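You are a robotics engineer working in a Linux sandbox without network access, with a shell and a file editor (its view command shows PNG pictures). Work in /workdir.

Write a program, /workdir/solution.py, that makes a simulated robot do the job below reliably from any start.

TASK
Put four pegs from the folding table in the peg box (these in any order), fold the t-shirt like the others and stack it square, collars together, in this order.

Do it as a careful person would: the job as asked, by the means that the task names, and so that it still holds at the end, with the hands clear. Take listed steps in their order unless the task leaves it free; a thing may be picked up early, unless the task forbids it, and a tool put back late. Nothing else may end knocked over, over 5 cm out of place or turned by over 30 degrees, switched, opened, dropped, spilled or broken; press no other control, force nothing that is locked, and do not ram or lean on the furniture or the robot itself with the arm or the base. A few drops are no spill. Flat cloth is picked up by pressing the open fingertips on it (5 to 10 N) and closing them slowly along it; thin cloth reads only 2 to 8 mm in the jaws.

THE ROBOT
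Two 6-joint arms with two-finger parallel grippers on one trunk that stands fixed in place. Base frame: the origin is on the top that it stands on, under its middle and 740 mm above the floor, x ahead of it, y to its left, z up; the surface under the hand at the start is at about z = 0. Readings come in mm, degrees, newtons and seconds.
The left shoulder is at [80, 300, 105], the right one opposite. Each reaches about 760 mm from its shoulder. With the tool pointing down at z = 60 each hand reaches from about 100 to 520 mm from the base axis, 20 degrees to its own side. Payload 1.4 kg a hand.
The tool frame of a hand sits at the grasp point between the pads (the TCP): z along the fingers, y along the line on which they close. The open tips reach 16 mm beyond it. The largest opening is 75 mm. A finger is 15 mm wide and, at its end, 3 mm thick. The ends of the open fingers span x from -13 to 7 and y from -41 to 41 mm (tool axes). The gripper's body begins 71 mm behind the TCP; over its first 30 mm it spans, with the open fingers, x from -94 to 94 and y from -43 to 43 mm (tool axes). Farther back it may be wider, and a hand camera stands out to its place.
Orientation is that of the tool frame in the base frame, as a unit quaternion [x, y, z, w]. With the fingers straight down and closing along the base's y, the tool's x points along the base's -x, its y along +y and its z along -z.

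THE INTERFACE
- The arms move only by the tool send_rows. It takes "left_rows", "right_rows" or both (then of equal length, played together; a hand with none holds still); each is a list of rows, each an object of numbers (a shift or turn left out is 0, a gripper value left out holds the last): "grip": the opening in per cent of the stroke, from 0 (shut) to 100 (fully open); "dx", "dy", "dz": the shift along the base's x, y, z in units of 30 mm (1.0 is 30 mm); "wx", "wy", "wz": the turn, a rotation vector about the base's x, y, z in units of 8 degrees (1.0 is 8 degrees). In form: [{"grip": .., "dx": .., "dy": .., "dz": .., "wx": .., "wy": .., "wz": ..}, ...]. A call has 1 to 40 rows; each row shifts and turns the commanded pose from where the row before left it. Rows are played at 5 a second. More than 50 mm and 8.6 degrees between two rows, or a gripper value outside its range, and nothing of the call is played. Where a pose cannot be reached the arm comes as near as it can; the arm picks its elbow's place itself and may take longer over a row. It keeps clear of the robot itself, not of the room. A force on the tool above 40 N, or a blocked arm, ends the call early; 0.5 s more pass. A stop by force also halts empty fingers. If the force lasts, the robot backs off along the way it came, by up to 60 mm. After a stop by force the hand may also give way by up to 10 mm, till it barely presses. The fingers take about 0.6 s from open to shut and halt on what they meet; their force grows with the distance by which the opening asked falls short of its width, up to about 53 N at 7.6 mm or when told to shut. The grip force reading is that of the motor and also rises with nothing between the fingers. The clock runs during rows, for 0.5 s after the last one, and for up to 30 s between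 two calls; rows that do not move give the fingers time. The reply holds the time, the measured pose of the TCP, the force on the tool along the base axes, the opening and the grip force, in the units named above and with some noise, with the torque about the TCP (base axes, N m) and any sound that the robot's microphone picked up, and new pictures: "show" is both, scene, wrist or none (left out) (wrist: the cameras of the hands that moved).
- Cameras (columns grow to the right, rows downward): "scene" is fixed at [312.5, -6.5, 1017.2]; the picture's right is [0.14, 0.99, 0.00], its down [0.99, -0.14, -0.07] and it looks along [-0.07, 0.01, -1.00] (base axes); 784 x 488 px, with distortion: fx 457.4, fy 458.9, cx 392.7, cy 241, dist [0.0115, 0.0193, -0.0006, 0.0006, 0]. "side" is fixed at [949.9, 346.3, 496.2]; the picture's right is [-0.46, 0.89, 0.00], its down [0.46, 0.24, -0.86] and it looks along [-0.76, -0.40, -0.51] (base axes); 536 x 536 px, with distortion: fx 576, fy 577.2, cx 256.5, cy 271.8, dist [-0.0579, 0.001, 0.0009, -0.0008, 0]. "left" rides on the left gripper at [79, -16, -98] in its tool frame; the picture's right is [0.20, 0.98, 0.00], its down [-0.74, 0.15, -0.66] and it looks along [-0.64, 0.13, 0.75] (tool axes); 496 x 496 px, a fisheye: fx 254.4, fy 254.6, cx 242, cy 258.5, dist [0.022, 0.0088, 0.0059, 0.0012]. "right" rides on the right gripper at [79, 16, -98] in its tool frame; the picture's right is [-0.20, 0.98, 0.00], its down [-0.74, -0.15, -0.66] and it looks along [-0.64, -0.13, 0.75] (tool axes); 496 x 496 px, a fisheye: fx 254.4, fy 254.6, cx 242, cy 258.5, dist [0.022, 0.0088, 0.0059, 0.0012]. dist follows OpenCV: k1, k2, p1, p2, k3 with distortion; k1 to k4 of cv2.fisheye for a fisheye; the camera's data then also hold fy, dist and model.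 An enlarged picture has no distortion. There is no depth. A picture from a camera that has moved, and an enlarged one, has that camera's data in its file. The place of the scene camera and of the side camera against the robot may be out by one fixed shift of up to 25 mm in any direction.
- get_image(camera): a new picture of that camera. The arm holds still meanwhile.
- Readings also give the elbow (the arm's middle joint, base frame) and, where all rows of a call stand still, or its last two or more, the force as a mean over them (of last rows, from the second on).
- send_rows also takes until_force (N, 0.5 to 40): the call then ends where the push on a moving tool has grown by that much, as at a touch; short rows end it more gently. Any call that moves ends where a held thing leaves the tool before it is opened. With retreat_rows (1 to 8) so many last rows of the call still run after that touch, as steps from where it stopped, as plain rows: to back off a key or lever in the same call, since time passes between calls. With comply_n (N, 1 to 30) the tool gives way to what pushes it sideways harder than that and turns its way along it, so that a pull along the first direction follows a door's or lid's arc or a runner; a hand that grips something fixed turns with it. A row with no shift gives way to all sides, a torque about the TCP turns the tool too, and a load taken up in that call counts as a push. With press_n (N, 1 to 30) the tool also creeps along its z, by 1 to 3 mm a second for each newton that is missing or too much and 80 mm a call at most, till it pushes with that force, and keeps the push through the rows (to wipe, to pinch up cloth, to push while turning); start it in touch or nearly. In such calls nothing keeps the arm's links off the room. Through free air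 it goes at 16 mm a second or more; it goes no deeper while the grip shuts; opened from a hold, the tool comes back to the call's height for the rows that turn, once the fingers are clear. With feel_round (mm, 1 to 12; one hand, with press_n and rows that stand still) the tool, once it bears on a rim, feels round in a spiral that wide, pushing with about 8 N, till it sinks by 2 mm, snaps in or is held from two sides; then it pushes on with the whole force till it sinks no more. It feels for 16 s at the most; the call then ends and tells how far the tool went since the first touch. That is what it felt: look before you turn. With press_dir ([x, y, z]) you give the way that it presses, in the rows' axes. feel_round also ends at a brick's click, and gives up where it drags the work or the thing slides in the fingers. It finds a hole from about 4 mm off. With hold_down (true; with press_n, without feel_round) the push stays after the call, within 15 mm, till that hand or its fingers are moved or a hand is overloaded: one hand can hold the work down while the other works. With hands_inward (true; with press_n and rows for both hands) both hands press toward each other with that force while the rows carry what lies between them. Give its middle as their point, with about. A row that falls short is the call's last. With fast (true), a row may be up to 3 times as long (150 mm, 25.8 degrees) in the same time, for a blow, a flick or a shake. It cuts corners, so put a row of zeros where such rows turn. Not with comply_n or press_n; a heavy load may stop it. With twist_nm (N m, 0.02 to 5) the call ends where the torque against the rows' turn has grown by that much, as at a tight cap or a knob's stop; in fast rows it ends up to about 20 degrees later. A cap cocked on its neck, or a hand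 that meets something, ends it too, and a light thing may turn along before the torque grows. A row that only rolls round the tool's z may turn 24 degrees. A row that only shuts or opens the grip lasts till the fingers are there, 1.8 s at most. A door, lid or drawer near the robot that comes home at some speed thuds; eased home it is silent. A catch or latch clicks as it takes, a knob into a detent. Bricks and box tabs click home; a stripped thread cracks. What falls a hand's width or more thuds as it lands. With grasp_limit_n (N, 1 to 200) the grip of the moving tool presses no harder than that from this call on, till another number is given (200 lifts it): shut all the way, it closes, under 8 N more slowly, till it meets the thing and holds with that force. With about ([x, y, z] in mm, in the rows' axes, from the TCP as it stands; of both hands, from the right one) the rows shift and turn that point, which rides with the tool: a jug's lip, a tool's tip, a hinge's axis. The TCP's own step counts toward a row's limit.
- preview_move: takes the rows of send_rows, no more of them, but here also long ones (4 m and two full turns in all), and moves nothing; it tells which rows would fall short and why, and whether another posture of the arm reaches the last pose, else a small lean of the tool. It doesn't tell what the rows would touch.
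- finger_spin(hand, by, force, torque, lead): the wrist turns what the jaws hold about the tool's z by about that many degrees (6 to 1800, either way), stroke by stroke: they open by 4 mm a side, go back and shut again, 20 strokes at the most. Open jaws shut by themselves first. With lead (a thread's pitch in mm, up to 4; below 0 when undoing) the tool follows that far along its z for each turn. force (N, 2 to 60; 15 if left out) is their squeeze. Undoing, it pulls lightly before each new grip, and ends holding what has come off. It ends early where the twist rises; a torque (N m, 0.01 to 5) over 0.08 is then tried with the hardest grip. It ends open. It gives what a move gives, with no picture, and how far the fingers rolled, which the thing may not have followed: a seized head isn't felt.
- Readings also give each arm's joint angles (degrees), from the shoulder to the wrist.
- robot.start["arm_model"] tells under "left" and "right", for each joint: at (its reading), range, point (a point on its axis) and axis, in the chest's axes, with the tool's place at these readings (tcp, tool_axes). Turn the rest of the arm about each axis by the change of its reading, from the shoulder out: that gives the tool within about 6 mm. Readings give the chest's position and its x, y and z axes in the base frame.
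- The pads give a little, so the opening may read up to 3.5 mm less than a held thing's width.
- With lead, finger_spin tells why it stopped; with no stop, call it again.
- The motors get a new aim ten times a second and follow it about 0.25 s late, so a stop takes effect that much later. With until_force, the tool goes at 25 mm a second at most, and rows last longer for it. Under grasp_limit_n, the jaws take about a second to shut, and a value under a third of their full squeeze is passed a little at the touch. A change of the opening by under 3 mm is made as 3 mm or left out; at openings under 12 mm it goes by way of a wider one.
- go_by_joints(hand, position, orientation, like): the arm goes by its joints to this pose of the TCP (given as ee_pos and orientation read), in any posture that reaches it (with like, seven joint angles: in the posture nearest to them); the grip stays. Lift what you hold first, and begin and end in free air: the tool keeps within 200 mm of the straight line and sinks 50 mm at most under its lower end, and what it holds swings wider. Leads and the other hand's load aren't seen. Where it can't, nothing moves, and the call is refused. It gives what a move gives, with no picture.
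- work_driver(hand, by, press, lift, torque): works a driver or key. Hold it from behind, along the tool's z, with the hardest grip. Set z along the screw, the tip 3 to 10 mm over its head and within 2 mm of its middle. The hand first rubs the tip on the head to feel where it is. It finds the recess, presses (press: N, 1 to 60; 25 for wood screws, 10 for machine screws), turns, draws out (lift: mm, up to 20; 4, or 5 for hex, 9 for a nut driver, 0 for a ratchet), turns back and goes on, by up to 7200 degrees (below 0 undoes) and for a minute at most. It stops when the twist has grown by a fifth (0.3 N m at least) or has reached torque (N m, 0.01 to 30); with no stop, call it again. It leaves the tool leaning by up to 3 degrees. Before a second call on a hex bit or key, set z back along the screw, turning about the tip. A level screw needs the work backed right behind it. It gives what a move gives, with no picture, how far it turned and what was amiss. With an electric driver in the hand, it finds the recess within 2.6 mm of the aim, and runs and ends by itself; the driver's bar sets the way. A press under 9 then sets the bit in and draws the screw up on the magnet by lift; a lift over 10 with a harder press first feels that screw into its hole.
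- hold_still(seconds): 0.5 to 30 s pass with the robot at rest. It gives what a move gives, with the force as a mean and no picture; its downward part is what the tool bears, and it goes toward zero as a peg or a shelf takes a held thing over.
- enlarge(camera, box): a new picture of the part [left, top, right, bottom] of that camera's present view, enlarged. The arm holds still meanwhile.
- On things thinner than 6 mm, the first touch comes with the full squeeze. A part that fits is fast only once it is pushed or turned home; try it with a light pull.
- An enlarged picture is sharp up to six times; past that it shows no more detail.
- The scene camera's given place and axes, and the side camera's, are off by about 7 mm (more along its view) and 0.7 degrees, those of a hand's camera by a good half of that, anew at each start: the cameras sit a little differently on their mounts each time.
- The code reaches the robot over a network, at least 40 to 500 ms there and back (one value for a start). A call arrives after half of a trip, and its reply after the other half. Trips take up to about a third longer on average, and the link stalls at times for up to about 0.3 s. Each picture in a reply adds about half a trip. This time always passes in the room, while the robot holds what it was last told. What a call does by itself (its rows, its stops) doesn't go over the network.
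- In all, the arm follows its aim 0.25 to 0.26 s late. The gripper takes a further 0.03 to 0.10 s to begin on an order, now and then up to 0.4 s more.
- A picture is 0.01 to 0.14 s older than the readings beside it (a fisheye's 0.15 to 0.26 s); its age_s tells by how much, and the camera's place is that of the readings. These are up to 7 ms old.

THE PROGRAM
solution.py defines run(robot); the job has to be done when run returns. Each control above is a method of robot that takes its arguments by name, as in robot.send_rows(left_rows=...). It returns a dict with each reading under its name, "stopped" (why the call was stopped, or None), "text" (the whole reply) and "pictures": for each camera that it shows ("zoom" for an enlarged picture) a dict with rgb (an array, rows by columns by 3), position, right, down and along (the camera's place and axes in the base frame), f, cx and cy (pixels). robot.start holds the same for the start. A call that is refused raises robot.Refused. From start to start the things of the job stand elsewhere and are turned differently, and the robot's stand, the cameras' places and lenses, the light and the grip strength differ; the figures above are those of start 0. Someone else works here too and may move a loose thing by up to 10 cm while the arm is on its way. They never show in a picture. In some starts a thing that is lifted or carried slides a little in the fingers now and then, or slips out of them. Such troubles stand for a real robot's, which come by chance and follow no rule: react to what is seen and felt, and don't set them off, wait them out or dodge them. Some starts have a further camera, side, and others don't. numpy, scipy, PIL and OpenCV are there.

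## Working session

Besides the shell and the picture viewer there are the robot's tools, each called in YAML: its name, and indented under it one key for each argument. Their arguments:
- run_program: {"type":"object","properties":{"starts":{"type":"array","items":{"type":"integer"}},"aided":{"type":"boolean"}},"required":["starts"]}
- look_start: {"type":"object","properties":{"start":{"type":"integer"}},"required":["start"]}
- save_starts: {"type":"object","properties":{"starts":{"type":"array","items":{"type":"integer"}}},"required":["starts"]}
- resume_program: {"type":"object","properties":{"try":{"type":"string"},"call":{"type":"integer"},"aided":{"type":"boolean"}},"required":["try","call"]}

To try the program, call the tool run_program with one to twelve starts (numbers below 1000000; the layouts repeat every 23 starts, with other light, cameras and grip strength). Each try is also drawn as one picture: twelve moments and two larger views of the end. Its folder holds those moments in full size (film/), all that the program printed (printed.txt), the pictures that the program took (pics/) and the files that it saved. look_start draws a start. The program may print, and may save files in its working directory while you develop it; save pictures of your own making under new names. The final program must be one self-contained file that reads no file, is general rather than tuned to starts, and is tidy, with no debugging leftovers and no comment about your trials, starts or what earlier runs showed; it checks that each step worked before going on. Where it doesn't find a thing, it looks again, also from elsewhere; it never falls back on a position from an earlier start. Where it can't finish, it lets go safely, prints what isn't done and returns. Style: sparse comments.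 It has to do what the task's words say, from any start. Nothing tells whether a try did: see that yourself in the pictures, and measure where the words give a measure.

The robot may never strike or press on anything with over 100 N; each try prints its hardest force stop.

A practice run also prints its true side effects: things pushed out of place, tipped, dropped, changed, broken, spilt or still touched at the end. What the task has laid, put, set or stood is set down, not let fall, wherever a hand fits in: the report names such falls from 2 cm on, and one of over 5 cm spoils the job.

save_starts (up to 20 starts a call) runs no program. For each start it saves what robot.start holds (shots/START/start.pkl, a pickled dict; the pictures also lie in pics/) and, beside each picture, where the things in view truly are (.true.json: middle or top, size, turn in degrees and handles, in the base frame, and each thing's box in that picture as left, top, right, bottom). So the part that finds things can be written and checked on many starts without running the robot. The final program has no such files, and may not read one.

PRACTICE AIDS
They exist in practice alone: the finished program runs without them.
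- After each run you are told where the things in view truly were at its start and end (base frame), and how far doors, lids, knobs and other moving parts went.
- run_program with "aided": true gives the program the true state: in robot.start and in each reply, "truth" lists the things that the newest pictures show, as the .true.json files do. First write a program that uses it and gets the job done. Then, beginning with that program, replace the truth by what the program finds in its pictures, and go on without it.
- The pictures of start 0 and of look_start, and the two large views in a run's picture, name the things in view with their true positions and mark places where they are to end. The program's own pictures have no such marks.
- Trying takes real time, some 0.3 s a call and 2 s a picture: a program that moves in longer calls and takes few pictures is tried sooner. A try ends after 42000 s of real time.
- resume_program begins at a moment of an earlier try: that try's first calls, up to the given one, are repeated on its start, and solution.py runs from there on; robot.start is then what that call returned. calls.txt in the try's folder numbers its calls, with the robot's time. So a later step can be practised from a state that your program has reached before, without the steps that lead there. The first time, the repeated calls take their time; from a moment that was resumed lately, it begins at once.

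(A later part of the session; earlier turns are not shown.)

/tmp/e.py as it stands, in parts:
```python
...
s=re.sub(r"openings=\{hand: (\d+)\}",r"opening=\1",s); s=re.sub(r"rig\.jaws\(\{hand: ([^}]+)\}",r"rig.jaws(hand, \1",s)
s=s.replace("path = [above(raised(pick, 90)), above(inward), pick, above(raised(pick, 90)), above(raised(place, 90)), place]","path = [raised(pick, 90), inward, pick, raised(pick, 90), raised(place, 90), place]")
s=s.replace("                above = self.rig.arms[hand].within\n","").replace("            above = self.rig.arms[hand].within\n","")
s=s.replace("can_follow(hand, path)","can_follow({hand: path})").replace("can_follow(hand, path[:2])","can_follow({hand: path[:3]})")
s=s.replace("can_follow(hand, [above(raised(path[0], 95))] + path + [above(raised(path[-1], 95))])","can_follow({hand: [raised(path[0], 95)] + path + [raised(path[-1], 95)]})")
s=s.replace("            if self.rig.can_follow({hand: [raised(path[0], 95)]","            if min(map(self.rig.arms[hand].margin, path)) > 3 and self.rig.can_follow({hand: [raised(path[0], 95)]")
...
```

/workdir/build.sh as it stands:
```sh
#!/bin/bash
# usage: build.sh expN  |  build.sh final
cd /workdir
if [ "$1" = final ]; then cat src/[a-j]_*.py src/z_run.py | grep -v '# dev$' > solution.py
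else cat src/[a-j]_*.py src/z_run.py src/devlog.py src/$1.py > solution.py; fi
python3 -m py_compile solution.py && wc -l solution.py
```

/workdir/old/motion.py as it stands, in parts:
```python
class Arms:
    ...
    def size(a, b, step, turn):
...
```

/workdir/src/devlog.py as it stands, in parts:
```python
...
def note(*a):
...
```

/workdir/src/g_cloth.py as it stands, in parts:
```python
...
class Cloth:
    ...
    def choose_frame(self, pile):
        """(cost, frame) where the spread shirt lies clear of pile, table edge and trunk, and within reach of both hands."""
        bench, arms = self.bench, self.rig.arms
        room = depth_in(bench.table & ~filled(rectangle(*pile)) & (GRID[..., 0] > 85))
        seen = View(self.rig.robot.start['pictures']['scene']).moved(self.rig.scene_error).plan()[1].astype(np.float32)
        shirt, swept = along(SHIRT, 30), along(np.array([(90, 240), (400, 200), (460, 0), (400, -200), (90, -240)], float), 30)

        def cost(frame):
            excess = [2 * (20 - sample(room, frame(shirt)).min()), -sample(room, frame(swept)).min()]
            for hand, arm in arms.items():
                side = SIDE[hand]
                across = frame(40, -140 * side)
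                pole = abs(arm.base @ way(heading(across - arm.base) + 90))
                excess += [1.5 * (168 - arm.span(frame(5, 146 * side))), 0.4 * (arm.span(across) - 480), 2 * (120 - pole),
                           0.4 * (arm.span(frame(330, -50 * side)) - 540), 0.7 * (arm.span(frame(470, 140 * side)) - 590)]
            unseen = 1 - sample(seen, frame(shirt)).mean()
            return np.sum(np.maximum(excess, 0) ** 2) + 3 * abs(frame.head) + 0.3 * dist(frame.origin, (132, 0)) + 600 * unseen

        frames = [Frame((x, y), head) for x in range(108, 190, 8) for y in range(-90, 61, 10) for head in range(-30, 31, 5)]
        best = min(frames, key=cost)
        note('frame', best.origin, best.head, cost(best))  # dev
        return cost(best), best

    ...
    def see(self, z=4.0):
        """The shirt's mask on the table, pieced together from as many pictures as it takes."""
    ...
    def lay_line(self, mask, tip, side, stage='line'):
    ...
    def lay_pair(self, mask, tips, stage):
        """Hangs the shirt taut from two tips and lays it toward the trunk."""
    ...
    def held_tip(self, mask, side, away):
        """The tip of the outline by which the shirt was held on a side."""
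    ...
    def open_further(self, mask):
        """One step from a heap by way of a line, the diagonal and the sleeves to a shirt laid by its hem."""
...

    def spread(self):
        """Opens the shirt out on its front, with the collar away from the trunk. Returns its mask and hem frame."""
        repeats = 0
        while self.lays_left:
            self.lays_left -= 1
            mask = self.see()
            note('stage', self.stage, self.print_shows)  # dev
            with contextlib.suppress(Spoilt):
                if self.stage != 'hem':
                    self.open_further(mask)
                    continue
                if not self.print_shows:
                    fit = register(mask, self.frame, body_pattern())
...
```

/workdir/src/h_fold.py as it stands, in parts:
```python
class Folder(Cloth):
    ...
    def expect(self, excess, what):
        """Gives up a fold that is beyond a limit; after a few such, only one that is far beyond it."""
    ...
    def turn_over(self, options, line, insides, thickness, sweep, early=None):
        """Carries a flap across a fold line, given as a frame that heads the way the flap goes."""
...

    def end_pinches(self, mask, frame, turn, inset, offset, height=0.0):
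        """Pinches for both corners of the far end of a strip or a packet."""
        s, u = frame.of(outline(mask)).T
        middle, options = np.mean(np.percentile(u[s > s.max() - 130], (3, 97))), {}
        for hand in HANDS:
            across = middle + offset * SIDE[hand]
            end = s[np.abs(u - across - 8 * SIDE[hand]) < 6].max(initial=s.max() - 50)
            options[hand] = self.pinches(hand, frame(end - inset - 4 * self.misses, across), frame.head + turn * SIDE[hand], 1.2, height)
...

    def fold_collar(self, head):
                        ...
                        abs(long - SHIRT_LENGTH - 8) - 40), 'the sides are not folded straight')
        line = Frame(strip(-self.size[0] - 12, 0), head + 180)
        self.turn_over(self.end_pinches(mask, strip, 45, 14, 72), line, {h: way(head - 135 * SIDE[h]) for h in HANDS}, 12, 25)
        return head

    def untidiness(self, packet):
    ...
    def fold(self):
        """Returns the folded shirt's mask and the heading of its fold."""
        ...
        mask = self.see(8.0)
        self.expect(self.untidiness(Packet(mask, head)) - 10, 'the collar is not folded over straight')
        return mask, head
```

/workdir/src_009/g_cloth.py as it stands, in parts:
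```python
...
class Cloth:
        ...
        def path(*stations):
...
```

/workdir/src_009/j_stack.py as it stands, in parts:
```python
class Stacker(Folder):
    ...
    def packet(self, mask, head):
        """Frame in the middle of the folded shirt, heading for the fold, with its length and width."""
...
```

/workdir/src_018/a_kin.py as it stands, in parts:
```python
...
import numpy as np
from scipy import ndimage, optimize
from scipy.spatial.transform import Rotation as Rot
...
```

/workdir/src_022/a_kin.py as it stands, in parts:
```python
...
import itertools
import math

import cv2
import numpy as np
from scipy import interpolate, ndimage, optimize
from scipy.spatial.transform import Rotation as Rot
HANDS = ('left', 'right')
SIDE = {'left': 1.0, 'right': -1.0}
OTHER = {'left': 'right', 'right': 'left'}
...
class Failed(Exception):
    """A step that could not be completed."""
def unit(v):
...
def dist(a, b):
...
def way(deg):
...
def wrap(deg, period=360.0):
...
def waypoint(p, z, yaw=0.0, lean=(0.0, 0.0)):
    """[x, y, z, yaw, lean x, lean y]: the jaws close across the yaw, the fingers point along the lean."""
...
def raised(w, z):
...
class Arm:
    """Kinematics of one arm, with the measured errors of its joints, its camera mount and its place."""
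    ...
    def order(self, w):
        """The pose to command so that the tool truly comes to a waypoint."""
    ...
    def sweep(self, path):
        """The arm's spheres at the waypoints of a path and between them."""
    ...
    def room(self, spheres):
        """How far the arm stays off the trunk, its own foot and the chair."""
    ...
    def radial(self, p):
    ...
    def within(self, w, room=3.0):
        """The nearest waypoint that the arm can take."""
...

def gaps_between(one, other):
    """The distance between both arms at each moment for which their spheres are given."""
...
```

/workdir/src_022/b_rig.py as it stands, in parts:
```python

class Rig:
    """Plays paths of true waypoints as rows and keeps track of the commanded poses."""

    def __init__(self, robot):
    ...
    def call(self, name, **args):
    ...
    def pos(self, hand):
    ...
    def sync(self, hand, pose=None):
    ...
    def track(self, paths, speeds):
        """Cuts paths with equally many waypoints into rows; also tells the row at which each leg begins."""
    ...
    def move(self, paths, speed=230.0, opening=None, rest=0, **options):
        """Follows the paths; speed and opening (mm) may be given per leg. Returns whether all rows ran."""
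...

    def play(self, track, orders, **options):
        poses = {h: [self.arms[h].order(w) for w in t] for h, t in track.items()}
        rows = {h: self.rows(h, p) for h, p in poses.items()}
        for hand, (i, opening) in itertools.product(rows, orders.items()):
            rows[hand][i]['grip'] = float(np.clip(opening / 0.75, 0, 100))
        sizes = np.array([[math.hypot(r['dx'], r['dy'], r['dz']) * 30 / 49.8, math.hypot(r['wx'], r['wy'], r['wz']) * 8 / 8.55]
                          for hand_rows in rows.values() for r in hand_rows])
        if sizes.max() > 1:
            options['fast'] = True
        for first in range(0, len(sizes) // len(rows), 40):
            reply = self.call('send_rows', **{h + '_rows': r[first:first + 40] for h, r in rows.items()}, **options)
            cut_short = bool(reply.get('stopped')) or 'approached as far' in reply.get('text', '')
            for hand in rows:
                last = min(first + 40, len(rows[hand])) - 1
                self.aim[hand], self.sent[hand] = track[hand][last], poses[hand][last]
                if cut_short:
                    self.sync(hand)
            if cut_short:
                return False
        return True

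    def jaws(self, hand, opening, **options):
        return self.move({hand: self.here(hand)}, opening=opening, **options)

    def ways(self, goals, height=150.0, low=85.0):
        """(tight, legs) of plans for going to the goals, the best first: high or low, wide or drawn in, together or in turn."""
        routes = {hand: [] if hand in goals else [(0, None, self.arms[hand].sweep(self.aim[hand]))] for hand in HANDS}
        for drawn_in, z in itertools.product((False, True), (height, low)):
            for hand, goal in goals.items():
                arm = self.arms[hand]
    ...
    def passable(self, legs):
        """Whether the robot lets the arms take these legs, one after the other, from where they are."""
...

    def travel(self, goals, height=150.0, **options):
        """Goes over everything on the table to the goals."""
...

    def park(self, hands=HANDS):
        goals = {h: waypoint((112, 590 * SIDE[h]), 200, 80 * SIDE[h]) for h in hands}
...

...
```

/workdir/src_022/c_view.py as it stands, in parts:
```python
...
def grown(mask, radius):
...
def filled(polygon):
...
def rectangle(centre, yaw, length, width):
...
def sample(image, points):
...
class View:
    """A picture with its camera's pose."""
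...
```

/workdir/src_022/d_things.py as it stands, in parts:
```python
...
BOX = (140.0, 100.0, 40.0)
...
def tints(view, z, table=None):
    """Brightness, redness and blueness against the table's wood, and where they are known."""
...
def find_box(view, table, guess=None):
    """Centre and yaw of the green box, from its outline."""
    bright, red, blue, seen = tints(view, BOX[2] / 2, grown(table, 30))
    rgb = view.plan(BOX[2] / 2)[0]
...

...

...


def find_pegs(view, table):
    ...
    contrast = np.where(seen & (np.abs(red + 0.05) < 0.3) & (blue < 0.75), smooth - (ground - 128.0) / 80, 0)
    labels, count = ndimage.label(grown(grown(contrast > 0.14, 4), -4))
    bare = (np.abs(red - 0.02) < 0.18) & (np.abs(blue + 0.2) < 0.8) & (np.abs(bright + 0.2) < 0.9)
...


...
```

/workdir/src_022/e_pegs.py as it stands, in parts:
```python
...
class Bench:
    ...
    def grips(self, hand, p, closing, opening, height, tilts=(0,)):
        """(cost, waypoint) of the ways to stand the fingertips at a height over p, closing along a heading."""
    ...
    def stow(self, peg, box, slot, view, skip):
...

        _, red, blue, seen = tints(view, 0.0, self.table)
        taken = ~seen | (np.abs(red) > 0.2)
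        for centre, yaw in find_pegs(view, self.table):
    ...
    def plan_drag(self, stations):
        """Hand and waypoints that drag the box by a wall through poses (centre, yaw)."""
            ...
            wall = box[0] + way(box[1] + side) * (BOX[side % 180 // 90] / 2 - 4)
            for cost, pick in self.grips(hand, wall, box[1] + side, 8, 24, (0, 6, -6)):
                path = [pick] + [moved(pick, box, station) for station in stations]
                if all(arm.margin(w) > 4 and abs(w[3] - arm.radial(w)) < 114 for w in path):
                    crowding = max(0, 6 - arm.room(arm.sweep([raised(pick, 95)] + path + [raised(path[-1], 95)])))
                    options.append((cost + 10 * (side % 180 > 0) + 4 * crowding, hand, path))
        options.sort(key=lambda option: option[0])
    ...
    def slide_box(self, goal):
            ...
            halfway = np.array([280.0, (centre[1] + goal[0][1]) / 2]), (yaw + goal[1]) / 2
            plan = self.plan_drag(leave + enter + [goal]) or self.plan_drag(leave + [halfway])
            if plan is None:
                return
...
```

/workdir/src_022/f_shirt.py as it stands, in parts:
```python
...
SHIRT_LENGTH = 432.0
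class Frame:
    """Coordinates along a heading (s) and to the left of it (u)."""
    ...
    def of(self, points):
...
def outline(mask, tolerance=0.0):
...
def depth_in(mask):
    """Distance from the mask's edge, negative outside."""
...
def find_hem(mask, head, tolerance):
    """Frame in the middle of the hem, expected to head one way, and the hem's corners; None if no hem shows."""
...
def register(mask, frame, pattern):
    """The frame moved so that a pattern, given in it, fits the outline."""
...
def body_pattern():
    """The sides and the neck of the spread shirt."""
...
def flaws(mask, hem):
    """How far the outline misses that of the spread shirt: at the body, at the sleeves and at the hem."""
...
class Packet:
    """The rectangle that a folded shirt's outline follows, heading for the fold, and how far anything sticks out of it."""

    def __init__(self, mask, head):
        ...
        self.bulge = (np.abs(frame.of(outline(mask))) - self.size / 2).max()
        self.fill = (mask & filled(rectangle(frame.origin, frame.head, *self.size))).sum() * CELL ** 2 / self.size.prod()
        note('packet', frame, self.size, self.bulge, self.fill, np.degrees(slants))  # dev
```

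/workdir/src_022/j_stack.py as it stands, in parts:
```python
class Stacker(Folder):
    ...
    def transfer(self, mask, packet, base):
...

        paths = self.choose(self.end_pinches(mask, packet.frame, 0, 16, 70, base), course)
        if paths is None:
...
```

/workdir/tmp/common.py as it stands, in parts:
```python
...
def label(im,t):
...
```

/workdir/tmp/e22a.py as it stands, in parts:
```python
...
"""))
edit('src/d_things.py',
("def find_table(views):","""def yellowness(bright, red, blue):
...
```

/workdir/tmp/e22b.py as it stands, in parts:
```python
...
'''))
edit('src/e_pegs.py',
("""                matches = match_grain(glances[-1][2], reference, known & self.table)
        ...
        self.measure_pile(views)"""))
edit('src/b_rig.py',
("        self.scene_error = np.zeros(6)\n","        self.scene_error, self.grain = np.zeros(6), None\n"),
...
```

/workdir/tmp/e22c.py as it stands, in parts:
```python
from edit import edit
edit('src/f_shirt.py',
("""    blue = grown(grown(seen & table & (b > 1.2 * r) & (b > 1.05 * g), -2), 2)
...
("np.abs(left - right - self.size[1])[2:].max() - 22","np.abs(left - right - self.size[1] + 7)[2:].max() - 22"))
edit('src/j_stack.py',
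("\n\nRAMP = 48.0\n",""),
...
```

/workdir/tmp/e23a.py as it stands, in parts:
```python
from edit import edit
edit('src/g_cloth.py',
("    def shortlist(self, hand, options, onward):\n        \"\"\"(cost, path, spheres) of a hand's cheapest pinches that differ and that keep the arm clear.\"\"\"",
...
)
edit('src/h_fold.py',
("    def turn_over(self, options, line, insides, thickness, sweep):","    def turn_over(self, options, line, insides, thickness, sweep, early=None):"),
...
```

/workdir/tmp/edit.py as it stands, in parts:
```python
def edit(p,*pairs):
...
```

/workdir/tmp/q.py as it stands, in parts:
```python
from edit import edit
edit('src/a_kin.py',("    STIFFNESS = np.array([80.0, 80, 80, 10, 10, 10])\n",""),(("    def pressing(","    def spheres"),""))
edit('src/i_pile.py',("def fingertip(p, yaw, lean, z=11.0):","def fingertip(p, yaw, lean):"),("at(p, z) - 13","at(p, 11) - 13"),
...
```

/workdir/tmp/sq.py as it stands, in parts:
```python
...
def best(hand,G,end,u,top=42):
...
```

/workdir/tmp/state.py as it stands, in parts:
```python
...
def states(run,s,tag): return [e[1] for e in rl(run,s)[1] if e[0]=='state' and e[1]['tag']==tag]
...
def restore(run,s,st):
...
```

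```bash
cd /workdir; cat > tmp/e23b.py <<'E'
from edit import edit
edit('src/a_kin.py',
 ("import math\n\nimport cv2","import math\nimport re\n\nimport cv2"),
 ("from scipy import interpolate, ndimage, optimize","from scipy import ndimage, optimize"))
edit('src/b_rig.py',
 ("\n\nclass Rig:", '''

SHORTFALL = re.compile(r'(left|right) hand out of reach.*?row (\\d+).*?short by ([\\d.]+) mm and ([\\d.]+) degrees')


class Rig:'''),
 (("    def play(self, track, orders, **options):","    def jaws("),
'''    def play(self, track, orders, **options):
        """Sends a track of waypoints, with openings at some of them. A few millimetres that the robot refuses are done without."""
        poses = {h: [self.arms[h].order(w) for w in t] for h, t in track.items()}
        rows = {h: self.rows(h, p) for h, p in poses.items()}
        for hand, (i, opening) in itertools.product(rows, orders.items()):
            rows[hand][i]['grip'] = float(np.clip(opening / 0.75, 0, 100))
        sizes = np.array([[math.hypot(r['dx'], r['dy'], r['dz']) * 30 / 49.8, math.hypot(r['wx'], r['wy'], r['wz']) * 8 / 8.55]
                          for hand_rows in rows.values() for r in hand_rows])
        if sizes.max() > 1:
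            options['fast'] = True
        played, count, forgone, lag = 0, len(sizes) // len(rows), 0, {hand: np.zeros(3) for hand in rows}
        while played < count:
            reply = self.call('send_rows', **{h + '_rows': r[played:played + 40] for h, r in rows.items()}, **options)
            shortfalls = SHORTFALL.findall(reply.get('text', ''))
            played = min(count, played + min((int(row) for _, row, _, _ in shortfalls), default=40))
            for hand, _, length, angle in shortfalls:
                lag[hand] += float(length) * unit([rows[hand][played - 1][axis] for axis in ('dx', 'dy', 'dz')])
                forgone += float(length) + 5 * float(angle)
            if reply.get('stopped') or forgone > 18:
                for hand in rows:
                    self.sync(hand)
                return False
        for hand in rows:
            self.aim[hand], self.sent[hand] = track[hand][-1], poses[hand][-1]
            if lag[hand].any():
                self.sync(hand, (self.sent[hand][0] - lag[hand], self.sent[hand][1]))
        return True

'''),
 (("    def travel(self, goals","    def park("),
'''    def untangle(self):
        """Where the arms are close together, one of them takes the short step that parts them best. Returns whether one did."""
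        spheres = {hand: self.arms[hand].spheres(self.arms[hand].within(self.aim[hand])) for hand in HANDS}
        crowded, steps = crowding(*spheres.values()), []
        if gaps_between(*spheres.values()) > 50:
            return False
        for hand, arm in self.arms.items():
            here = self.aim[hand]
            shifts = [(0, 0)] + [55 * way(arm.radial(here) + turn) for turn in range(0, 360, 45)]
            for shift, rise, spin, lean in itertools.product(shifts, (0, 50), (0, 25, -25), (1, 0.5)):
                w = arm.within(waypoint(here[:2] + shift, here[2] + rise, here[3] + spin, lean * here[4:]))
                swept = arm.sweep([here, w])[1:]
                if arm.room(swept) > min(0, arm.room(spheres[hand])):
                    steps.append((np.mean([crowding(balls, spheres[OTHER[hand]]) for balls in swept]), {hand: [w]}))
        steps = [step for rating, step in sorted(steps, key=lambda option: option[0]) if rating < crowded]
        step = next((step for step in steps[:60:4] if self.passable([step])), None)
        note('untangle', gaps_between(*spheres.values()), step)  # dev
        if step:
            self.move(step, speed=150)
        return bool(step)

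    def travel(self, goals, height=150.0, **options):
        """Goes over everything on the table to the goals."""
        attempt = 0
        for _ in range(12):
            plans = self.ways(goals, height, 85.0 if attempt < 2 else 65.0)
            legs = next((legs for tight, legs in plans[attempt // 3:][:10] if not (tight or attempt) or self.passable(legs)), None)
            if legs is None and self.untangle():
                continue
            if all(self.move(paths, speed=430, **options) for paths in legs or plans[attempt % len(plans)][1]):
                return True
            attempt += 1
            if attempt == 5:
                break
        return False

'''))
edit('src/a_kin.py',
 (("def gaps_between(one, other):",None),
'''def ball_gaps(one, other):
    return np.linalg.norm(one[..., None, :] - other[..., None, :, :], axis=-1) - Arm.RADII - Arm.RADII[:, None]


def gaps_between(one, other):
    """The distance between both arms at each moment for which their spheres are given."""
    return ball_gaps(one, other).min((-1, -2))


def crowding(one, other):
    return np.exp(-ball_gaps(one, other) / 25).sum()
'''))
edit('src/e_pegs.py',
 ("""            for cost, pick in self.grips(hand, wall, box[1] + side, 8, 24, (0, 6, -6)):""",
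  """            if wall[0] < min(70, box[0][0] + 30):
                continue
            for cost, pick in self.grips(hand, wall, box[1] + side, 8, 24, (0, 6, -6)):"""),
 ("""                    crowding = max(0, 6 - arm.room(arm.sweep([raised(pick, 95)] + path + [raised(path[-1], 95)])))
                    options.append((cost + 10 * (side % 180 > 0) + 4 * crowding, hand, path))""",
  """                    room = arm.room(arm.sweep([raised(pick, 95)] + path + [raised(path[-1], 95)]))
                    options.append((cost + 10 * (side % 180 > 0) + 4 * max(0, 6 - room), hand, path))"""),
 ("""            plan = self.plan_drag(leave + enter + [goal]) or self.plan_drag(leave + [halfway])
            if plan is None:""","""            plan = self.plan_drag(leave + enter + [goal]) or self.plan_drag(leave + [halfway]) or leave and self.plan_drag(leave)
            if not plan:"""),
 ("_, red, blue, seen = tints(view, 0.0, self.table)\n        taken","_, red, _, seen = tints(view, 0.0, self.table)\n        taken"))
edit('src/d_things.py',
 ("    bright, red, blue, seen = tints(view, BOX[2] / 2, grown(table, 30))","    _, red, _, seen = tints(view, BOX[2] / 2, grown(table, 30))"),
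 ("    labels, count = ndimage.label(grown(grown(contrast > 0.14, 4), -4))","    labels, _ = ndimage.label(grown(grown(contrast > 0.14, 4), -4))"))
edit('src/g_cloth.py',
 ("""        seen = View(self.rig.robot.start""","""        off_box = depth_in(~filled(rectangle(*bench.box, *BOX[:2])))
        seen = View(self.rig.robot.start"""),
 ("""            excess = [2 * (20 - sample(room, frame(shirt)).min()), -sample(room, frame(swept)).min()]""",
  """            excess = [2 * (20 - sample(room, frame(shirt)).min()), -sample(room, frame(swept)).min(), 1.2 * (32 - sample(off_box, frame(shirt)).min())]"""),
 ("lies clear of pile, table edge and trunk,","lies clear of pile, box, table edge and trunk,"),
 (("    def spread(self):",None),
'''    def lay_again(self, mask, by_hem):
        """Lays a shirt that has not come out flat by its hem once more, or starts over from a corner."""
        hem = by_hem and find_hem(mask, self.frame.head, 12.5)
        if hem and abs(wrap(hem[0].head - self.frame.head)) < 30:
            return self.lay_pair(mask, dict(zip(HANDS, hem[1:])), 'hem')
        return self.lay_line(mask, self.held_tip(mask, 'left' if self.print_shows else 'right', self.frame(200, 0)), 'right')

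    def spread(self):
        """Opens the shirt out on its front, with the collar away from the trunk. Returns its mask and hem frame."""
        repeats = 0
        while self.lays_left:
            self.lays_left -= 1
            mask = self.see()
            note('stage', self.stage, self.print_shows)  # dev
            with contextlib.suppress(Spoilt):
                if self.stage != 'hem':
                    self.open_further(mask)
                elif self.print_shows:
                    self.lay_again(mask, False)
                else:
                    fit = register(mask, self.frame, body_pattern())
                    note('open', flaws(mask, fit), fit.origin, fit.head)  # dev
                    limits = np.array([18, 12, 16]) + repeats * np.array([3, 15, 12])
                    if (flaws(mask, fit) < limits).all() and dist(fit.origin, self.frame.origin) < 60 and abs(fit.head - self.frame.head) < 25:
                        return mask, fit
                    self.lay_again(mask, repeats % 3 < 2 and self.misses < 3)
                    repeats += 1
        raise Failed('the t-shirt could not be spread out')
'''))
edit('src/f_shirt.py',
 ("""        self.fill = (mask""","""        s, u = frame.of(outline(mask)).T
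        self.flare = max((side * u).max() - (side * u)[s > s.max() - 40].max() for side in (1, -1))
        self.fill = (mask"""),
 ("heading for the fold, and how far anything sticks out of it.","heading for the fold; how far anything sticks out of it, and out beside the fold."),
 ("self.size, self.bulge, self.fill,","self.size, self.bulge, self.flare, self.fill,"))
edit('src/h_fold.py',
 ("""        middle, options = np.mean(np.percentile(u[s > s.max() - 130], (3, 97))), {}
        for hand in HANDS:
            across = middle + offset * SIDE[hand]
""","""        right, left = np.percentile(u[s > s.max() - depth], (3, 97))
        options = {}
        for hand in HANDS:
            across = (left + right) / 2 + np.clip((left - right) / 2 - 14, 55, 71) * SIDE[hand]
"""),
 ("def end_pinches(self, mask, frame, turn, inset, offset, height=0.0):\n        \"\"\"Pinches for both corners of the far end of a strip or a packet.\"\"\"",
  "def end_pinches(self, mask, frame, turn, inset, depth, height=0.0):\n        \"\"\"Pinches for both corners of the far end of a strip or a packet, whose width is taken over some depth.\"\"\""),
 ("""        line = Frame(strip(-self.size[0] - 12, 0), head + 180)
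        self.turn_over(self.end_pinches(mask, strip, 45, 14, 72),""",
  """        overhang = max(0, SHIRT_LENGTH + 10 - long) if (grown(mask, 6) & ~self.bench.table).any() else 0
        line = Frame(strip(overhang - self.size[0] - 12, 0), head + 180)
        self.turn_over(self.end_pinches(mask, strip, 45, 14, 130),"""),
 ("""        self.expect(self.untidiness(Packet(mask, head)) - 10, 'the collar""",
  """        packet = Packet(mask, head)
        self.expect(max(self.untidiness(packet) - 10, packet.flare - 15), 'the collar"""))
edit('src/j_stack.py',
 ("self.end_pinches(mask, packet.frame, 0, 16, 70, base)","self.end_pinches(mask, packet.frame, 0, 16, 60, base)"))
E
cd tmp && python3 e23b.py; cd ..; ./build.sh final && python3 tmp/names.py; cat tmp/state.py; cat sim/t15.py | head -40; grep -h '^strip' runs/02[12]_start*/log.txt | cut -d' ' -f5 | tr '\n' ' '
```

```text
2229 solution.py
undefined []
unused ['run']
unused attrs []
from cp import *
import lib
class _Robot:
    class Refused(Exception): pass
def states(run,s,tag): return [e[1] for e in rl(run,s)[1] if e[0]=='state' and e[1]['tag']==tag]
def masks(run,s):
    out=[];c=0
    for e in rl(run,s)[1]:
        if e[0]=='note' and e[1][0]=='mask': out.append((c,np.unpackbits(e[1][1])[:GRID[...,0].size].reshape(GRID.shape[:2]).astype(bool)))
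        elif e[0]not in('note','state'): c=e[2]['call']
    return out
def restore(run,s,st):
    lib.note=lambda *a:None
    r=_Robot(); r.start=rl(run,s)[0]; rig=Rig(r); rig.scene_error=st['scene_error']
    for h in HANDS: rig.arms[h].errors=st['errors'][h]
    rig.aim=dict(st['aim']); rig.sent=dict(st['sent']); rig.can_follow=lambda p:True
    b=Bench(rig); b.limits=st['limits']; b.table=tmask(b.limits); b.pile=st['pile']; b.box=st['box']; b.box_home=st['box_home']
    c=Stacker.__new__(Stacker); c.bench,c.rig=b,rig; c.frame=c.laid=Frame(*st['frame']); c.stage,c.held=st['stage'],st['held']; c.misses=0; c.print_shows=False
    c.size=np.array(b.pile[2:])+(3,2); c.patience=2; c.pile=Pile(b); c.pile.home=Frame(*st['home']); c.pile.rest=Frame(*st['rest'])
    return c
from go import *
VERB[0]=1
import go; go.snap=lambda c:None
go.record=lambda *a:None
n=int(sys.argv[1]); r,rig,b=setup(n,1,heap='none'); t=time.time(); c=Stacker(b); P=c.pile; c.clear_space=lambda:None
go.flaws=lambda *a:np.zeros(3)
r.flat(c.frame(20,0),c.frame.head); c.stage='hem'; c.held={'left':c.frame(25,140),'right':c.frame(25,-140)}
def slide(ex):
    goal=Frame((480,35),0) if isinstance(ex,functools.partial) else P.home
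    r.pile=(goal.origin,goal.head+180,219.,181.); m=r.lim.mean(0); d=(r.lim[1]-r.lim[0])/2; r.c.set_obstacles([(*m,0,*d,0),(*r.pile[0],r.pile[1],110,91,42)]); P.frame=goal; P.locate(); r.rec=25; return -1
P.slide=slide
def stop(m): raise Failed("respread")
c.open_further=stop; c.lay_line=lambda *a:stop(0); c.patience=0
try: c.stack()
except (Failed,Spoilt) as e: print(repr(e))
print('real',round(time.time()-t)); sheet(FILM,7,'/workdir/tmp/b.png')
if r.film: film(r,side=True,cols=8)
440.98 436.07 447.28 439.04 448.86 444.2 446.32 440.12 427.5 447.21 446.3 442.3 447.41 443.9 440.6 439.52 448.36 447.5 422.75 444.17 
```

```bash
cd /workdir; cat runs/0[012]*_start*/log.txt | grep send_rows | grep -oE "(left|right) hand out of reach[^)]*\)" | sed -E 's/[0-9]+(\.[0-9]+)?/N/g; s/(left|right)/H/' | sort | uniq -c; cat runs/0[012]*_start*/log.txt | grep send_rows | sed -E 's/^.*F\[[^]]*\]//; s/[0-9]+(\.[0-9]+)?/N/g; s/(left|right)/H/g' | cut -c1-90 | sort | uniq -c | sort -rn | head -20
```

```text
     11 H hand out of reach, approached as far as the arm can: row N (row N: joint N at its end (N is at the shoulder)
      9 H hand out of reach, approached as far as the arm can: row N (row N: the arm can't take that pose from this posture; short by N mm and N degrees)
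      2 H hand out of reach, approached as far as the arm can: row N (row N: the arm is stretched; short by N mm and N degrees)
    332 H hand out of reach, approached as far as the arm can: row N (row N: the arm would meet the other arm; short by N mm and N degrees)
     78 H hand out of reach, approached as far as the arm can: row N (row N: the arm would meet the robot's body; short by N mm and N degrees)
  26457 
    377  H hand out of reach, approached as far as the arm can: row N (row N: the arm would meet t
     76  stops so far: N, the hardest at N N
     69  stopped in row N (H hand): the force on the tool passed its limit at N N (the readings ar
     47  hardest press of base, trunk or arm so far: N N
     12  the H forearm leant on something, up to N N
     11  H hand out of reach, approached as far as the arm can: row N (row N: joint N at its end (
      9  H hand out of reach, approached as far as the arm can: row N (row N: the arm can't take t
      7  the H forearm leant on something, up to N N hardest press of base, trunk or arm so far: N
      5  stopped in row N (H hand): the held thing H the tool; the commanded pose is now the measu
      4  stopped in row N (H hand): the force on the tool changed by as much as was asked; the com
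      4  stopped in row N (H hand): the arm was blocked (arm near the other arm); the commanded po
      3  the H forearm leant on something, up to N N stopped in row N (H hand): the arm was blocke
      3  stops so far: N, the hardest at N N stopped in row N (H hand): the force on the tool pass
      3  heard: thud
      2  stopped in row N (H hand): the arm was blocked (arm near the robot's body); the commanded
      2  H hand out of reach, approached as far as the arm can: row N (row N: the arm is stretched
      1  the H upper arm leant on something, up to N N
      1  stops so far: N, the hardest at N N stopped in row N (H hand): the force on the tool chan
      1  heard: thud, thud stopped in row N (H hand): the force on the tool passed its limit at N 
```

```bash
cd /workdir; cat > tmp/e23c.py <<'E'
from edit import edit
edit('src/b_rig.py',
 ("""            shortfalls = SHORTFALL.findall(reply.get('text', ''))
""","""            shortfalls = SHORTFALL.findall(reply['text'])
"""),
 ("if reply.get('stopped') or forgone > 18:","if reply.get('stopped') or forgone > 18 or reply['text'].count('out of reach') > len(shortfalls):"))
E
cd tmp && python3 e23c.py; cd ..; grep -n "lib" tmp/common.py tmp/cp.py sim/go.py | head; cat > tmp/fr23.py <<'E'
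from state import *
import glob,re
for f in sorted(glob.glob('runs/02[12]_*/log.pkl')):
    run,s=re.findall(r'(\d+)_start(\d+)',f)[0]; s=int(s)
    st=states(run,s,'heap')
    if not st: continue
    c=restore(run,s,st[0]); old=c.frame
    cost,f=c.choose_frame(c.bench.pile); b=c.bench.box
    c.bench.box=(b[0]*(1,-1),-b[1]); cost2,f2=c.choose_frame(c.bench.pile)
    print(run,s,s%23,'box',b[0].round(),'old',old.origin,old.head,'new',f.origin,f.head,round(cost),'other side',f2.origin,f2.head,round(cost2))
E
python3 tmp/fr23.py
```

```text
021 117 2 box [  31. -124.] old [132.   0.] 0 new [140.   0.] 0 2 other side [140.   0.] 0 2
021 120 5 box [  31. -124.] old [132.   0.] 0 new [140.   0.] 0 2 other side [140.   0.] 0 2
021 124 9 box [  38. -109.] old [132.   0.] 0 new [140.   0.] 0 2 other side [140.   0.] 0 2
021 125 10 box [ 31. 124.] old [124.  10.] -5 new [124.  10.] -5 187 other side [140. -10.] 0 223
021 127 12 box [  31. -124.] old [132.   0.] 0 new [140.   0.] 0 2 other side [140.   0.] 0 2
021 130 15 box [  31. -124.] old [132.   0.] 0 new [140.   0.] 0 2 other side [140.   0.] 0 2
021 131 16 box [  31. -124.] old [132.   0.] 0 new [140.   0.] 0 2 other side [140.   0.] 0 2
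021 132 17 box [  31. -124.] old [132.   0.] 0 new [140.   0.] 0 2 other side [140.   0.] 0 2
021 134 19 box [ 31. 124.] old [132.   0.] 0 new [140.   0.] 0 2 other side [140.   0.] 0 2
021 135 20 box [  31. -124.] old [108.   0.] 0 new [108. -10.] 5 2217 other side [108.  10.] -5 2217
021 137 22 box [ 31. 124.] old [116.   0.] 0 new [124.  20.] -5 329 other side [124. -20.] 10 466
022 138 0 box [  31. -124.] old [140. -10.] 0 new [140. -10.] 0 10 other side [140. -10.] 0 10
022 139 1 box [  31. -124.] old [132.   0.] 0 new [140.   0.] 0 2 other side [140.   0.] 0 2
022 141 3 box [  31. -124.] old [132.  10.] -5 new [148.  20.] -5 53 other side [132.  10.] -5 18
022 142 4 box [ 31. 124.] old [132.   0.] 0 new [140.   0.] 0 2 other side [140.   0.] 0 2
022 144 6 box [  31. -124.] old [132.   0.] -10 new [148. -10.] -5 870 other side [132.   0.] -10 754
022 145 7 box [  31. -124.] old [132.   0.] 0 new [140.   0.] 0 2 other side [140.   0.] 0 2
022 146 8 box [ 31. 124.] old [132.   0.] 0 new [140.   0.] 0 2 other side [140.   0.] 0 2
022 149 11 box [  31. -124.] old [132.   0.] 0 new [140.   0.] 0 2 other side [140.   0.] 0 2
022 151 13 box [  31. -124.] old [132.  10.] -5 new [156. -10.] 0 79 other side [132.  10.] -5 28
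022 152 14 box [  31. -124.] old [132.   0.] 0 new [140.   0.] 0 2 other side [140.   0.] 0 2
022 156 18 box [  31. -124.] old [108.   0.] 0 new [108. -10.] 5 1626 other side [108.  10.] -5 1626
022 159 21 box [  36. -109.] old [132.   0.] -5 new [156. -20.] 0 126 other side [132.   0.] -5 28
```

```bash
cd /workdir; sed -i 's/1.2 \* (32 - sample(off_box, frame(shirt)).min())/28 - sample(off_box, frame(shirt)).min()/' src/g_cloth.py; cat tmp/cp.py | head -20; python3 tmp/fr23.py | cut -d' ' -f2- | sed 's/other side.*//' | grep -v 'new \[132.   0.\] 0'; cd sim; timeout 500 python3 -u t15.py 0 2>&1 | tail -25 | cut -c1-200
```

```text
from pic import *
def cps(run,s): return {e[1]['tag']:e[1] for e in rl(run,s)[1] if e[0]=='state'}
def after(run,s,call,n=1): return [c for c,cam in calls(run,s) if c>call][:n]
124 9 box [  38. -109.] old [132.   0.] 0 new [140.   0.] 0 2 
125 10 box [ 31. 124.] old [124.  10.] -5 new [124.  10.] -5 187 
135 20 box [  31. -124.] old [108.   0.] 0 new [108.   0.] 0 1815 
137 22 box [ 31. 124.] old [116.   0.] 0 new [116.   0.] 0 296 
138 0 box [  31. -124.] old [140. -10.] 0 new [140. -10.] 0 10 
141 3 box [  31. -124.] old [132.  10.] -5 new [140.  10.] -5 50 
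144 6 box [  31. -124.] old [132.   0.] -10 new [148. -10.] -5 869 
151 13 box [  31. -124.] old [132.  10.] -5 new [140.  10.] -5 50 
156 18 box [  31. -124.] old [108.   0.] 0 new [108.   0.] 0 1311 
159 21 box [  36. -109.] old [132.   0.] -5 new [148.  10.] -5 122 
open [0, 0, 0] [127, -10] -0.0
try 14.5 [2.8, 11.8]
turned {'left': [-4, 1, 0], 'right': [4, -1, 0]}
left folded [[127, -10], -0.0] [-5, -3, -3, -1, 2]
expect the left side is not folded straight -15.4
try 14.6 [2.7, 11.9]
turned {'right': [-4, -1, 0], 'left': [4, 1, 0]}
strip [[557, -7], 0.1] 397.9 [80, 82, 83, 83, 85] [-80, -81, -83, -83, -85]
expect the sides are not folded straight 2.1
try 54.9 [25.1, 21.5]
turned {'left': [0, 0, 0], 'right': [0, 0, 0]}
packet [[194, -5], -0.4] [231, 180] 3.0 7.2 0.9 [0, -1, 1]
expect the collar is not folded over straight -7.8
pile at [454, 347] 174.0 220.1 183.8 [[452, 347], -6.0]
packet [[194, -5], -0.4] [231, 180] 3.0 7.2 0.9 [0, -1, 1]
pile at [481, 35] 179.8 220.1 183.9 [[480, 35], 0]
packet [[194, -5], -0.4] [231, 180] 3.0 7.2 0.9 [0, -1, 1]
try 34.3 [10.0, 24.3]
laid {'left': [0, 0, 0], 'right': [0, 0, 0]}
packet [[500, 35], 2.3] [214, 208] 13.7 15.4 0.9 [-5, -6, 8]
showing None
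on pile [[481, 35], -0.2] [19, 0] 2.5 5.2 26.2
expect the t-shirt does not lie square on the pile 0.2
pile at [506, 35] 183.8 235.8 215.2 [[481, 35], -0.2]
real 92
```

```bash
cd /workdir; for s in 141 159 152; do echo $s; grep -n -E "^(pinch|turned)" runs/022_start$s/log.txt | grep -B1 turned | cut -c1-200 | head -3; done; grep -A3 '^turned' runs/022_start141/log.txt | cut -c1-150 | head -4;  grep -A2 '^turned' runs/022_start159/log.txt | cut -c1-150 | head -3; cat src/exp13.py | head -21
```

```text
141
394:pinch {'left': [472.8, 211.7, 16.0, 14.8, 0.0, 0.0], 'right': [161.9, 153.0, 16.5, -25.2, -32.6, 15.3]}
402:turned {'left': [3.6, 2.1, -0.8], 'right': [6.8, 9.0, 12.1]}
159
346:pinch {'left': [515.5, 182.5, 16.5, -6.2, 6.0, -0.6], 'right': [200.2, 131.6, 17.1, -26.2, -21.5, 10.6]}
353:turned {'left': [-0.1, 3.6, 1.8], 'right': [-2.7, -0.1, 3.6]}
365:pinch {'right': [466.9, -267.0, 16.0, -8.5, 0.0, 0.0], 'left': [161.2, -140.3, 16.0, -188.5, -0.0, 0.0]}
152
304:pinch {'left': [408.3, 178.9, 17.1, 0.9, 24.0, 0.4], 'right': [173.1, 139.4, 16.0, 0.9, 0.0, 0.0]}
311:turned {'left': [-15.9, 61.1, -5.6], 'right': [8.4, -46.2, 9.1]}
--
turned {'left': [3.6, 2.1, -0.8], 'right': [6.8, 9.0, 12.1]}
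  #218 t=580.2 +102s send_rows 5 l[458, -62, 80] w26.4 F[-6, 5, -2] r[152, 55, 87] w26.0 F[1, 1, -2]
  #219 t=None +5s preview_move   left hand would fall short: row 7 (row 7: the arm would meet the other arm; short by 68.0 mm and 8.0 degrees; another
  #220 t=None +3s preview_move   left hand would fall short: row 2 (row 2: the arm would meet the other arm; short by 212.0 mm and 8.0 degrees; anothe
turned {'left': [-0.1, 3.6, 1.8], 'right': [-2.7, -0.1, 3.6]}
  #197 t=447.0 +77s send_rows 5 l[487, -88, 76] w25.5 F[5, -2, -1] r[181, 29, 80] w26.5 F[0, -1, -3]
  #198 t=None +13s preview_move   every row is in reach


_RAMPS={(491,451):46,(424,407):36,(408,436):56,(706,-101):41,(691,-65):51,(460,422):61,(430,443):41,(429,423):51,(442,410):46,(720,-133):56,(681,-71):36,(363,375):61}
def _pick(c):
    global RAMP
    RAMP=float(_RAMPS[min(_RAMPS,key=lambda p:dist(p,c.bench.pile[0]))]); note('RAMP',RAMP)
_wrap(Cloth,'open_further',before=_limit(125))
_wrap(Stacker,'clear_space',lambda c,r:checkpoint(c,'heap'),_pick)
_wrap(Stacker,'inspect',before=lambda c:checkpoint(c,'final'))
_expect=Folder.expect
def _lenient(self,excess,what):
    if 'square on' in what: return note('expect',what,excess)
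    _expect(self,excess,what)
Folder.expect=_lenient
_run=run
def run(robot):
    _T0[0]=time.time(); note('BEGIN',time.strftime('%H:%M:%S',time.gmtime()))
    try: _run(robot); note('END',time.time()-_T0[0])
    except Exception as e:
        import traceback; note(traceback.format_exc()); print(repr(e)[:100])
    finally: dump(robot)
```

```bash
cd /workdir; cat > src/exp15.py <<'E'


def run(robot):
    rig=Rig(robot)
    S=[([472.8,211.7,14.8,0,0],[161.9,153,-25.2,-32.6,15.3],(458,-62),(152,55)),
       ([515.5,182.5,-6.2,6,-0.6],[200.2,131.6,-26.2,-21.5,10.6],(487,-88),(181,29)),
       ([408.3,178.9,0.9,24,0.4],[173.1,139.4,0.9,0,0],(400,-40),(173,20)),
       ([472.8,211.7,14.8,0,0],[161.9,153,-25.2,-32.6,15.3],(431,-37),(171,40))]
    k=int(abs(robot.start['pictures']['scene']['position'][0])*10)%4
    try:
        rig.park()
        for i in range(4):
            l,r,le,re_=S[(i+k)%4]; note('SCEN',(i+k)%4)
            a={'left':waypoint(l,120,l[2],l[3:]),'right':waypoint(r,120,r[2],r[3:])}
            note('there',rig.travel(a))
            note('across',rig.move({'left':waypoint(le,120,l[2],l[3:]),'right':waypoint(re_,120,r[2],r[3:])},150))
            t=time.time(); rig.park(); note('PARKED',rig.pos('left'),rig.pos('right'),time.time()-t)
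    except Exception as e:
        import traceback; note(traceback.format_exc())
E
./build.sh exp15
```

```text
2368 solution.py
```

run_program:
  starts: [0,3,4]
  aided: true

```text
start 0: the program ran to its end; ended at 65 s after 28 calls; force stops 0; side effects: none; picture: runs/023_start0/film.png
truly, at the start (base frame, mm): peg middle [189.0, 29.0, 8.0], turned 142.0 degrees; peg box inside top [347.0, -200.0, 5.0], turned 114.0 degrees; peg middle [554.0, -69.0, 8.0], turned -40.0 degrees; peg middle [578.0, 158.0, 8.0], turned -72.0 degrees; peg middle [144.0, -233.0, 8.0], turned -85.0 degrees; blue t-shirt middle [329.0, 135.0, 32.0], its own corners (two of the hem, then the upper outer ends) [[345.0, 146.0, 21.0], [324.0, 149.0, 1.0], [315.0, 74.0, 1.0], [295.0, 238.0, 7.0]], the middle of its top edge [266.0, 134.0, 1.0], 19% lying open; folded yellow t-shirt middle [452.0, 347.0, 31.0], turned 84.0 degrees; folded red t-shirt middle [442.0, 361.0, 10.0], turned 81.0 degrees; peg box middle [347.0, -200.0, 20.0], turned 114.0 degrees
truly, at the end (base frame, mm): peg middle [189.0, 29.0, 8.0], turned 142.0 degrees; peg box inside top [347.0, -200.0, 5.0], turned 114.0 degrees; peg middle [554.0, -69.0, 8.0], turned -40.0 degrees; peg middle [578.0, 158.0, 8.0], turned -72.0 degrees; peg middle [144.0, -233.0, 8.0], turned -85.0 degrees; blue t-shirt middle [329.0, 135.0, 32.0], its own corners (two of the hem, then the upper outer ends) [[345.0, 146.0, 21.0], [324.0, 149.0, 1.0], [315.0, 74.0, 1.0], [295.0, 238.0, 7.0]], the middle of its top edge [266.0, 134.0, 1.0], 19% lying open; folded yellow t-shirt middle [452.0, 347.0, 31.0], turned 84.0 degrees; folded red t-shirt middle [442.0, 361.0, 10.0], turned 81.0 degrees

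start 3: the program ran to its end; ended at 65 s after 45 calls; force stops 0; side effects: none; picture: runs/023_start3/film.png
truly, at the start (base frame, mm): peg middle [48.0, -126.0, 8.0], turned -125.0 degrees; peg box inside top [529.0, -313.0, 5.0], turned 118.0 degrees; peg middle [446.0, -174.0, 8.0], turned 176.0 degrees; peg middle [359.0, -321.0, 8.0], turned -109.0 degrees; peg middle [598.0, 89.0, 8.0], turned -99.0 degrees; blue t-shirt middle [323.0, 28.0, 32.0], its own corners (two of the hem, then the upper outer ends) [[342.0, 33.0, 21.0], [323.0, 42.0, 1.0], [294.0, -28.0, 1.0], [318.0, 135.0, 7.0]], the middle of its top edge [262.0, 42.0, 1.0], 19% lying open; folded yellow t-shirt middle [361.0, 296.0, 31.0], turned 74.0 degrees; folded red t-shirt middle [354.0, 307.0, 10.0], turned 72.0 degrees; peg box middle [529.0, -313.0, 20.0], turned 118.0 degrees
truly, at the end (base frame, mm): peg middle [48.0, -126.0, 8.0], turned -125.0 degrees; peg box inside top [529.0, -313.0, 5.0], turned 118.0 degrees; peg middle [446.0, -174.0, 8.0], turned 176.0 degrees; peg middle [359.0, -321.0, 8.0], turned -109.0 degrees; peg middle [598.0, 89.0, 8.0], turned -99.0 degrees; blue t-shirt middle [323.0, 28.0, 32.0], its own corners (two of the hem, then the upper outer ends) [[342.0, 33.0, 21.0], [323.0, 42.0, 1.0], [294.0, -28.0, 1.0], [318.0, 135.0, 7.0]], the middle of its top edge [262.0, 42.0, 1.0], 19% lying open; folded yellow t-shirt middle [361.0, 296.0, 31.0], turned 74.0 degrees; folded red t-shirt middle [354.0, 307.0, 10.0], turned 72.0 degrees

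start 4: the program ran to its end; ended at 58 s after 40 calls; force stops 0; side effects: none; picture: runs/023_start4/film.png
truly, at the start (base frame, mm): peg middle [287.0, -275.0, 8.0], turned 127.0 degrees; peg box inside top [248.0, 8.0, 5.0], turned 121.0 degrees; peg middle [490.0, -218.0, 8.0], turned -20.0 degrees; peg middle [422.0, 99.0, 8.0], turned -76.0 degrees; peg middle [391.0, -265.0, 8.0], turned -149.0 degrees; blue t-shirt middle [465.0, -107.0, 33.0], its own corners (two of the hem, then the upper outer ends) [[474.0, -125.0, 21.0], [479.0, -104.0, 1.0], [405.0, -90.0, 1.0], [569.0, -79.0, 7.0]], the middle of its top edge [467.0, -44.0, 1.0], 20% lying open; peg box middle [248.0, 8.0, 20.0], turned 121.0 degrees; folded yellow t-shirt middle [681.0, -121.0, 31.0], turned -20.0 degrees; folded red t-shirt middle [689.0, -115.0, 10.0], turned -23.0 degrees
truly, at the end (base frame, mm): peg middle [287.0, -275.0, 8.0], turned 127.0 degrees; peg box inside top [248.0, 8.0, 5.0], turned 121.0 degrees; peg middle [490.0, -218.0, 8.0], turned -20.0 degrees; peg middle [422.0, 99.0, 8.0], turned -76.0 degrees; peg middle [391.0, -265.0, 8.0], turned -149.0 degrees; blue t-shirt middle [465.0, -107.0, 33.0], its own corners (two of the hem, then the upper outer ends) [[474.0, -125.0, 21.0], [479.0, -104.0, 1.0], [405.0, -90.0, 1.0], [569.0, -79.0, 7.0]], the middle of its top edge [467.0, -44.0, 1.0], 20% lying open
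```

```bash
cd /workdir; for s in 0 3 4; do echo == $s; grep -vE 'preview_move' runs/023_start$s/log.txt | cut -c1-190 | grep -E 'SCEN|there|across|PARKED|untangle|reach|leant|stopped|Trace|Error' ; done
```

```text
== 0
SCEN 1
there True
across True
PARKED [111.6, 590.7, 198.5] [111.7, -590.3, 202.3] 28.61
SCEN 2
there True
  #11 t=26.2 +9s send_rows 8 l[400, 69, 114] w75.0 F[-6, 24, -9] r[178, -8, 130] w73.5 F[3, -8, 7] left hand out of reach, approached as far as the arm can: row 7 (row 7: the arm would meet 
  #12 t=27.3 +4s send_rows 1 l[398, 53, 114] w75.0 F[-4, 21, -8] r[177, -25, 130] w73.4 F[2, -14, 6] left hand out of reach, approached as far as the arm can: row 1 (row 1: the arm would mee
across False
PARKED [116.1, 526.6, 205.4] [106.5, -543.2, 190.1] 13.12
SCEN 3
there True
  #18 t=40.6 +9s send_rows 9 l[466, 180, 118] w75.0 F[2, 0, 0] r[164, 127, 120] w75.0 F[2, 3, 2] left hand out of reach, approached as far as the arm can: row 2 (row 2: the arm would meet th
across False
PARKED [113.0, 590.2, 201.8] [110.8, -590.5, 199.9] 32.9
SCEN 0
there True
across True
PARKED [113.8, 589.0, 203.1] [111.5, -587.7, 201.9] 20.5
== 3
SCEN 0
there True
across True
PARKED [112.7, 591.8, 199.1] [111.4, -587.0, 199.7] 18.0
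SCEN 1
there True
across True
PARKED [113.4, 592.0, 200.2] [110.5, -588.2, 199.1] 25.92
SCEN 2
there True
  #18 t=37.8 +10s send_rows 8 l[403, 62, 115] w75.1 F[-6, 26, -8] r[176, -3, 129] w73.4 F[1, -13, 5] left hand out of reach, approached as far as the arm can: row 7 (row 7: the arm would mee
  #19 t=38.5 +3s send_rows 1 l[404, 48, 115] w75.1 F[-6, 24, -9] r[178, -18, 130] w73.7 F[2, -9, 6] left hand out of reach, approached as far as the arm can: row 1 (row 1: the arm would meet
across False
PARKED [108.2, 526.3, 203.5] [105.9, -550.9, 189.1] 28.42
SCEN 3
there True
  #28 t=54.1 +6s send_rows 9 l[460, 129, 118] w75.1 F[6, -1, 2] r[162, 123, 120] w75.1 F[2, 3, 1] right hand out of reach, approached as far as the arm can: row 3 (row 3: the arm would meet 
across True
  #31 t=57.4 +5s send_rows 15 l[441, -10, 119] w75.1 F[4, -5, 2] r[197, 28, 153] w75.1 F[-2, -1, -1] left hand out of reach, approached as far as the arm can: row 2 (row 2: the arm would mee
untangle -10.02 {'right': [[175.4, -23.0, 202.8, -52.3, -11.3, 16.6]]}
PARKED [112.6, 593.8, 203.6] [112.9, -594.0, 202.4] 43.01
== 4
SCEN 2
there True
  #4 t=9.2 +7s send_rows 8 l[393, 65, 110] w74.9 F[-11, 24, -11] r[177, -24, 136] w73.6 F[6, -9, 10] left hand out of reach, approached as far as the arm can: row 7 (row 7: the arm would mee
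  #5 t=10.0 +2s send_rows 1 l[392, 50, 110] w74.9 F[-3, 17, -6] r[176, -41, 136] w73.6 F[1, -20, 2] left hand out of reach, approached as far as the arm can: row 1 (row 1: the arm would meet
across False
PARKED [118.6, 521.2, 211.7] [108.5, -530.1, 181.7] 11.85
SCEN 3
there True
  #11 t=22.1 +6s send_rows 9 l[462, 130, 118] w74.9 F[12, -4, 4] r[164, 124, 120] w74.9 F[2, 2, 0] right hand out of reach, approached as far as the arm can: row 3 (row 3: the arm would meet
across True
  #14 t=25.4 +4s send_rows 15 l[444, -5, 119] w74.9 F[12, -8, 5] r[200, 25, 152] w74.9 F[4, 5, 2] left hand out of reach, approached as far as the arm can: row 2 (row 2: the arm would meet t
untangle -15.11 {'right': [[178.2, -25.6, 202.2, -53.0, -11.3, 16.6]]}
PARKED [113.0, 592.4, 199.5] [108.6, -590.4, 203.6] 43.84
SCEN 0
there True
across True
PARKED [116.5, 591.9, 201.8] [106.9, -587.9, 201.2] 22.32
SCEN 1
there True
across True
PARKED [109.2, 590.8, 195.6] [114.4, -591.2, 198.5] 18.23
```

```bash
cd /workdir; rm -rf src_024; cp -r src src_024; ./build.sh exp14
```

```text
2366 solution.py
```

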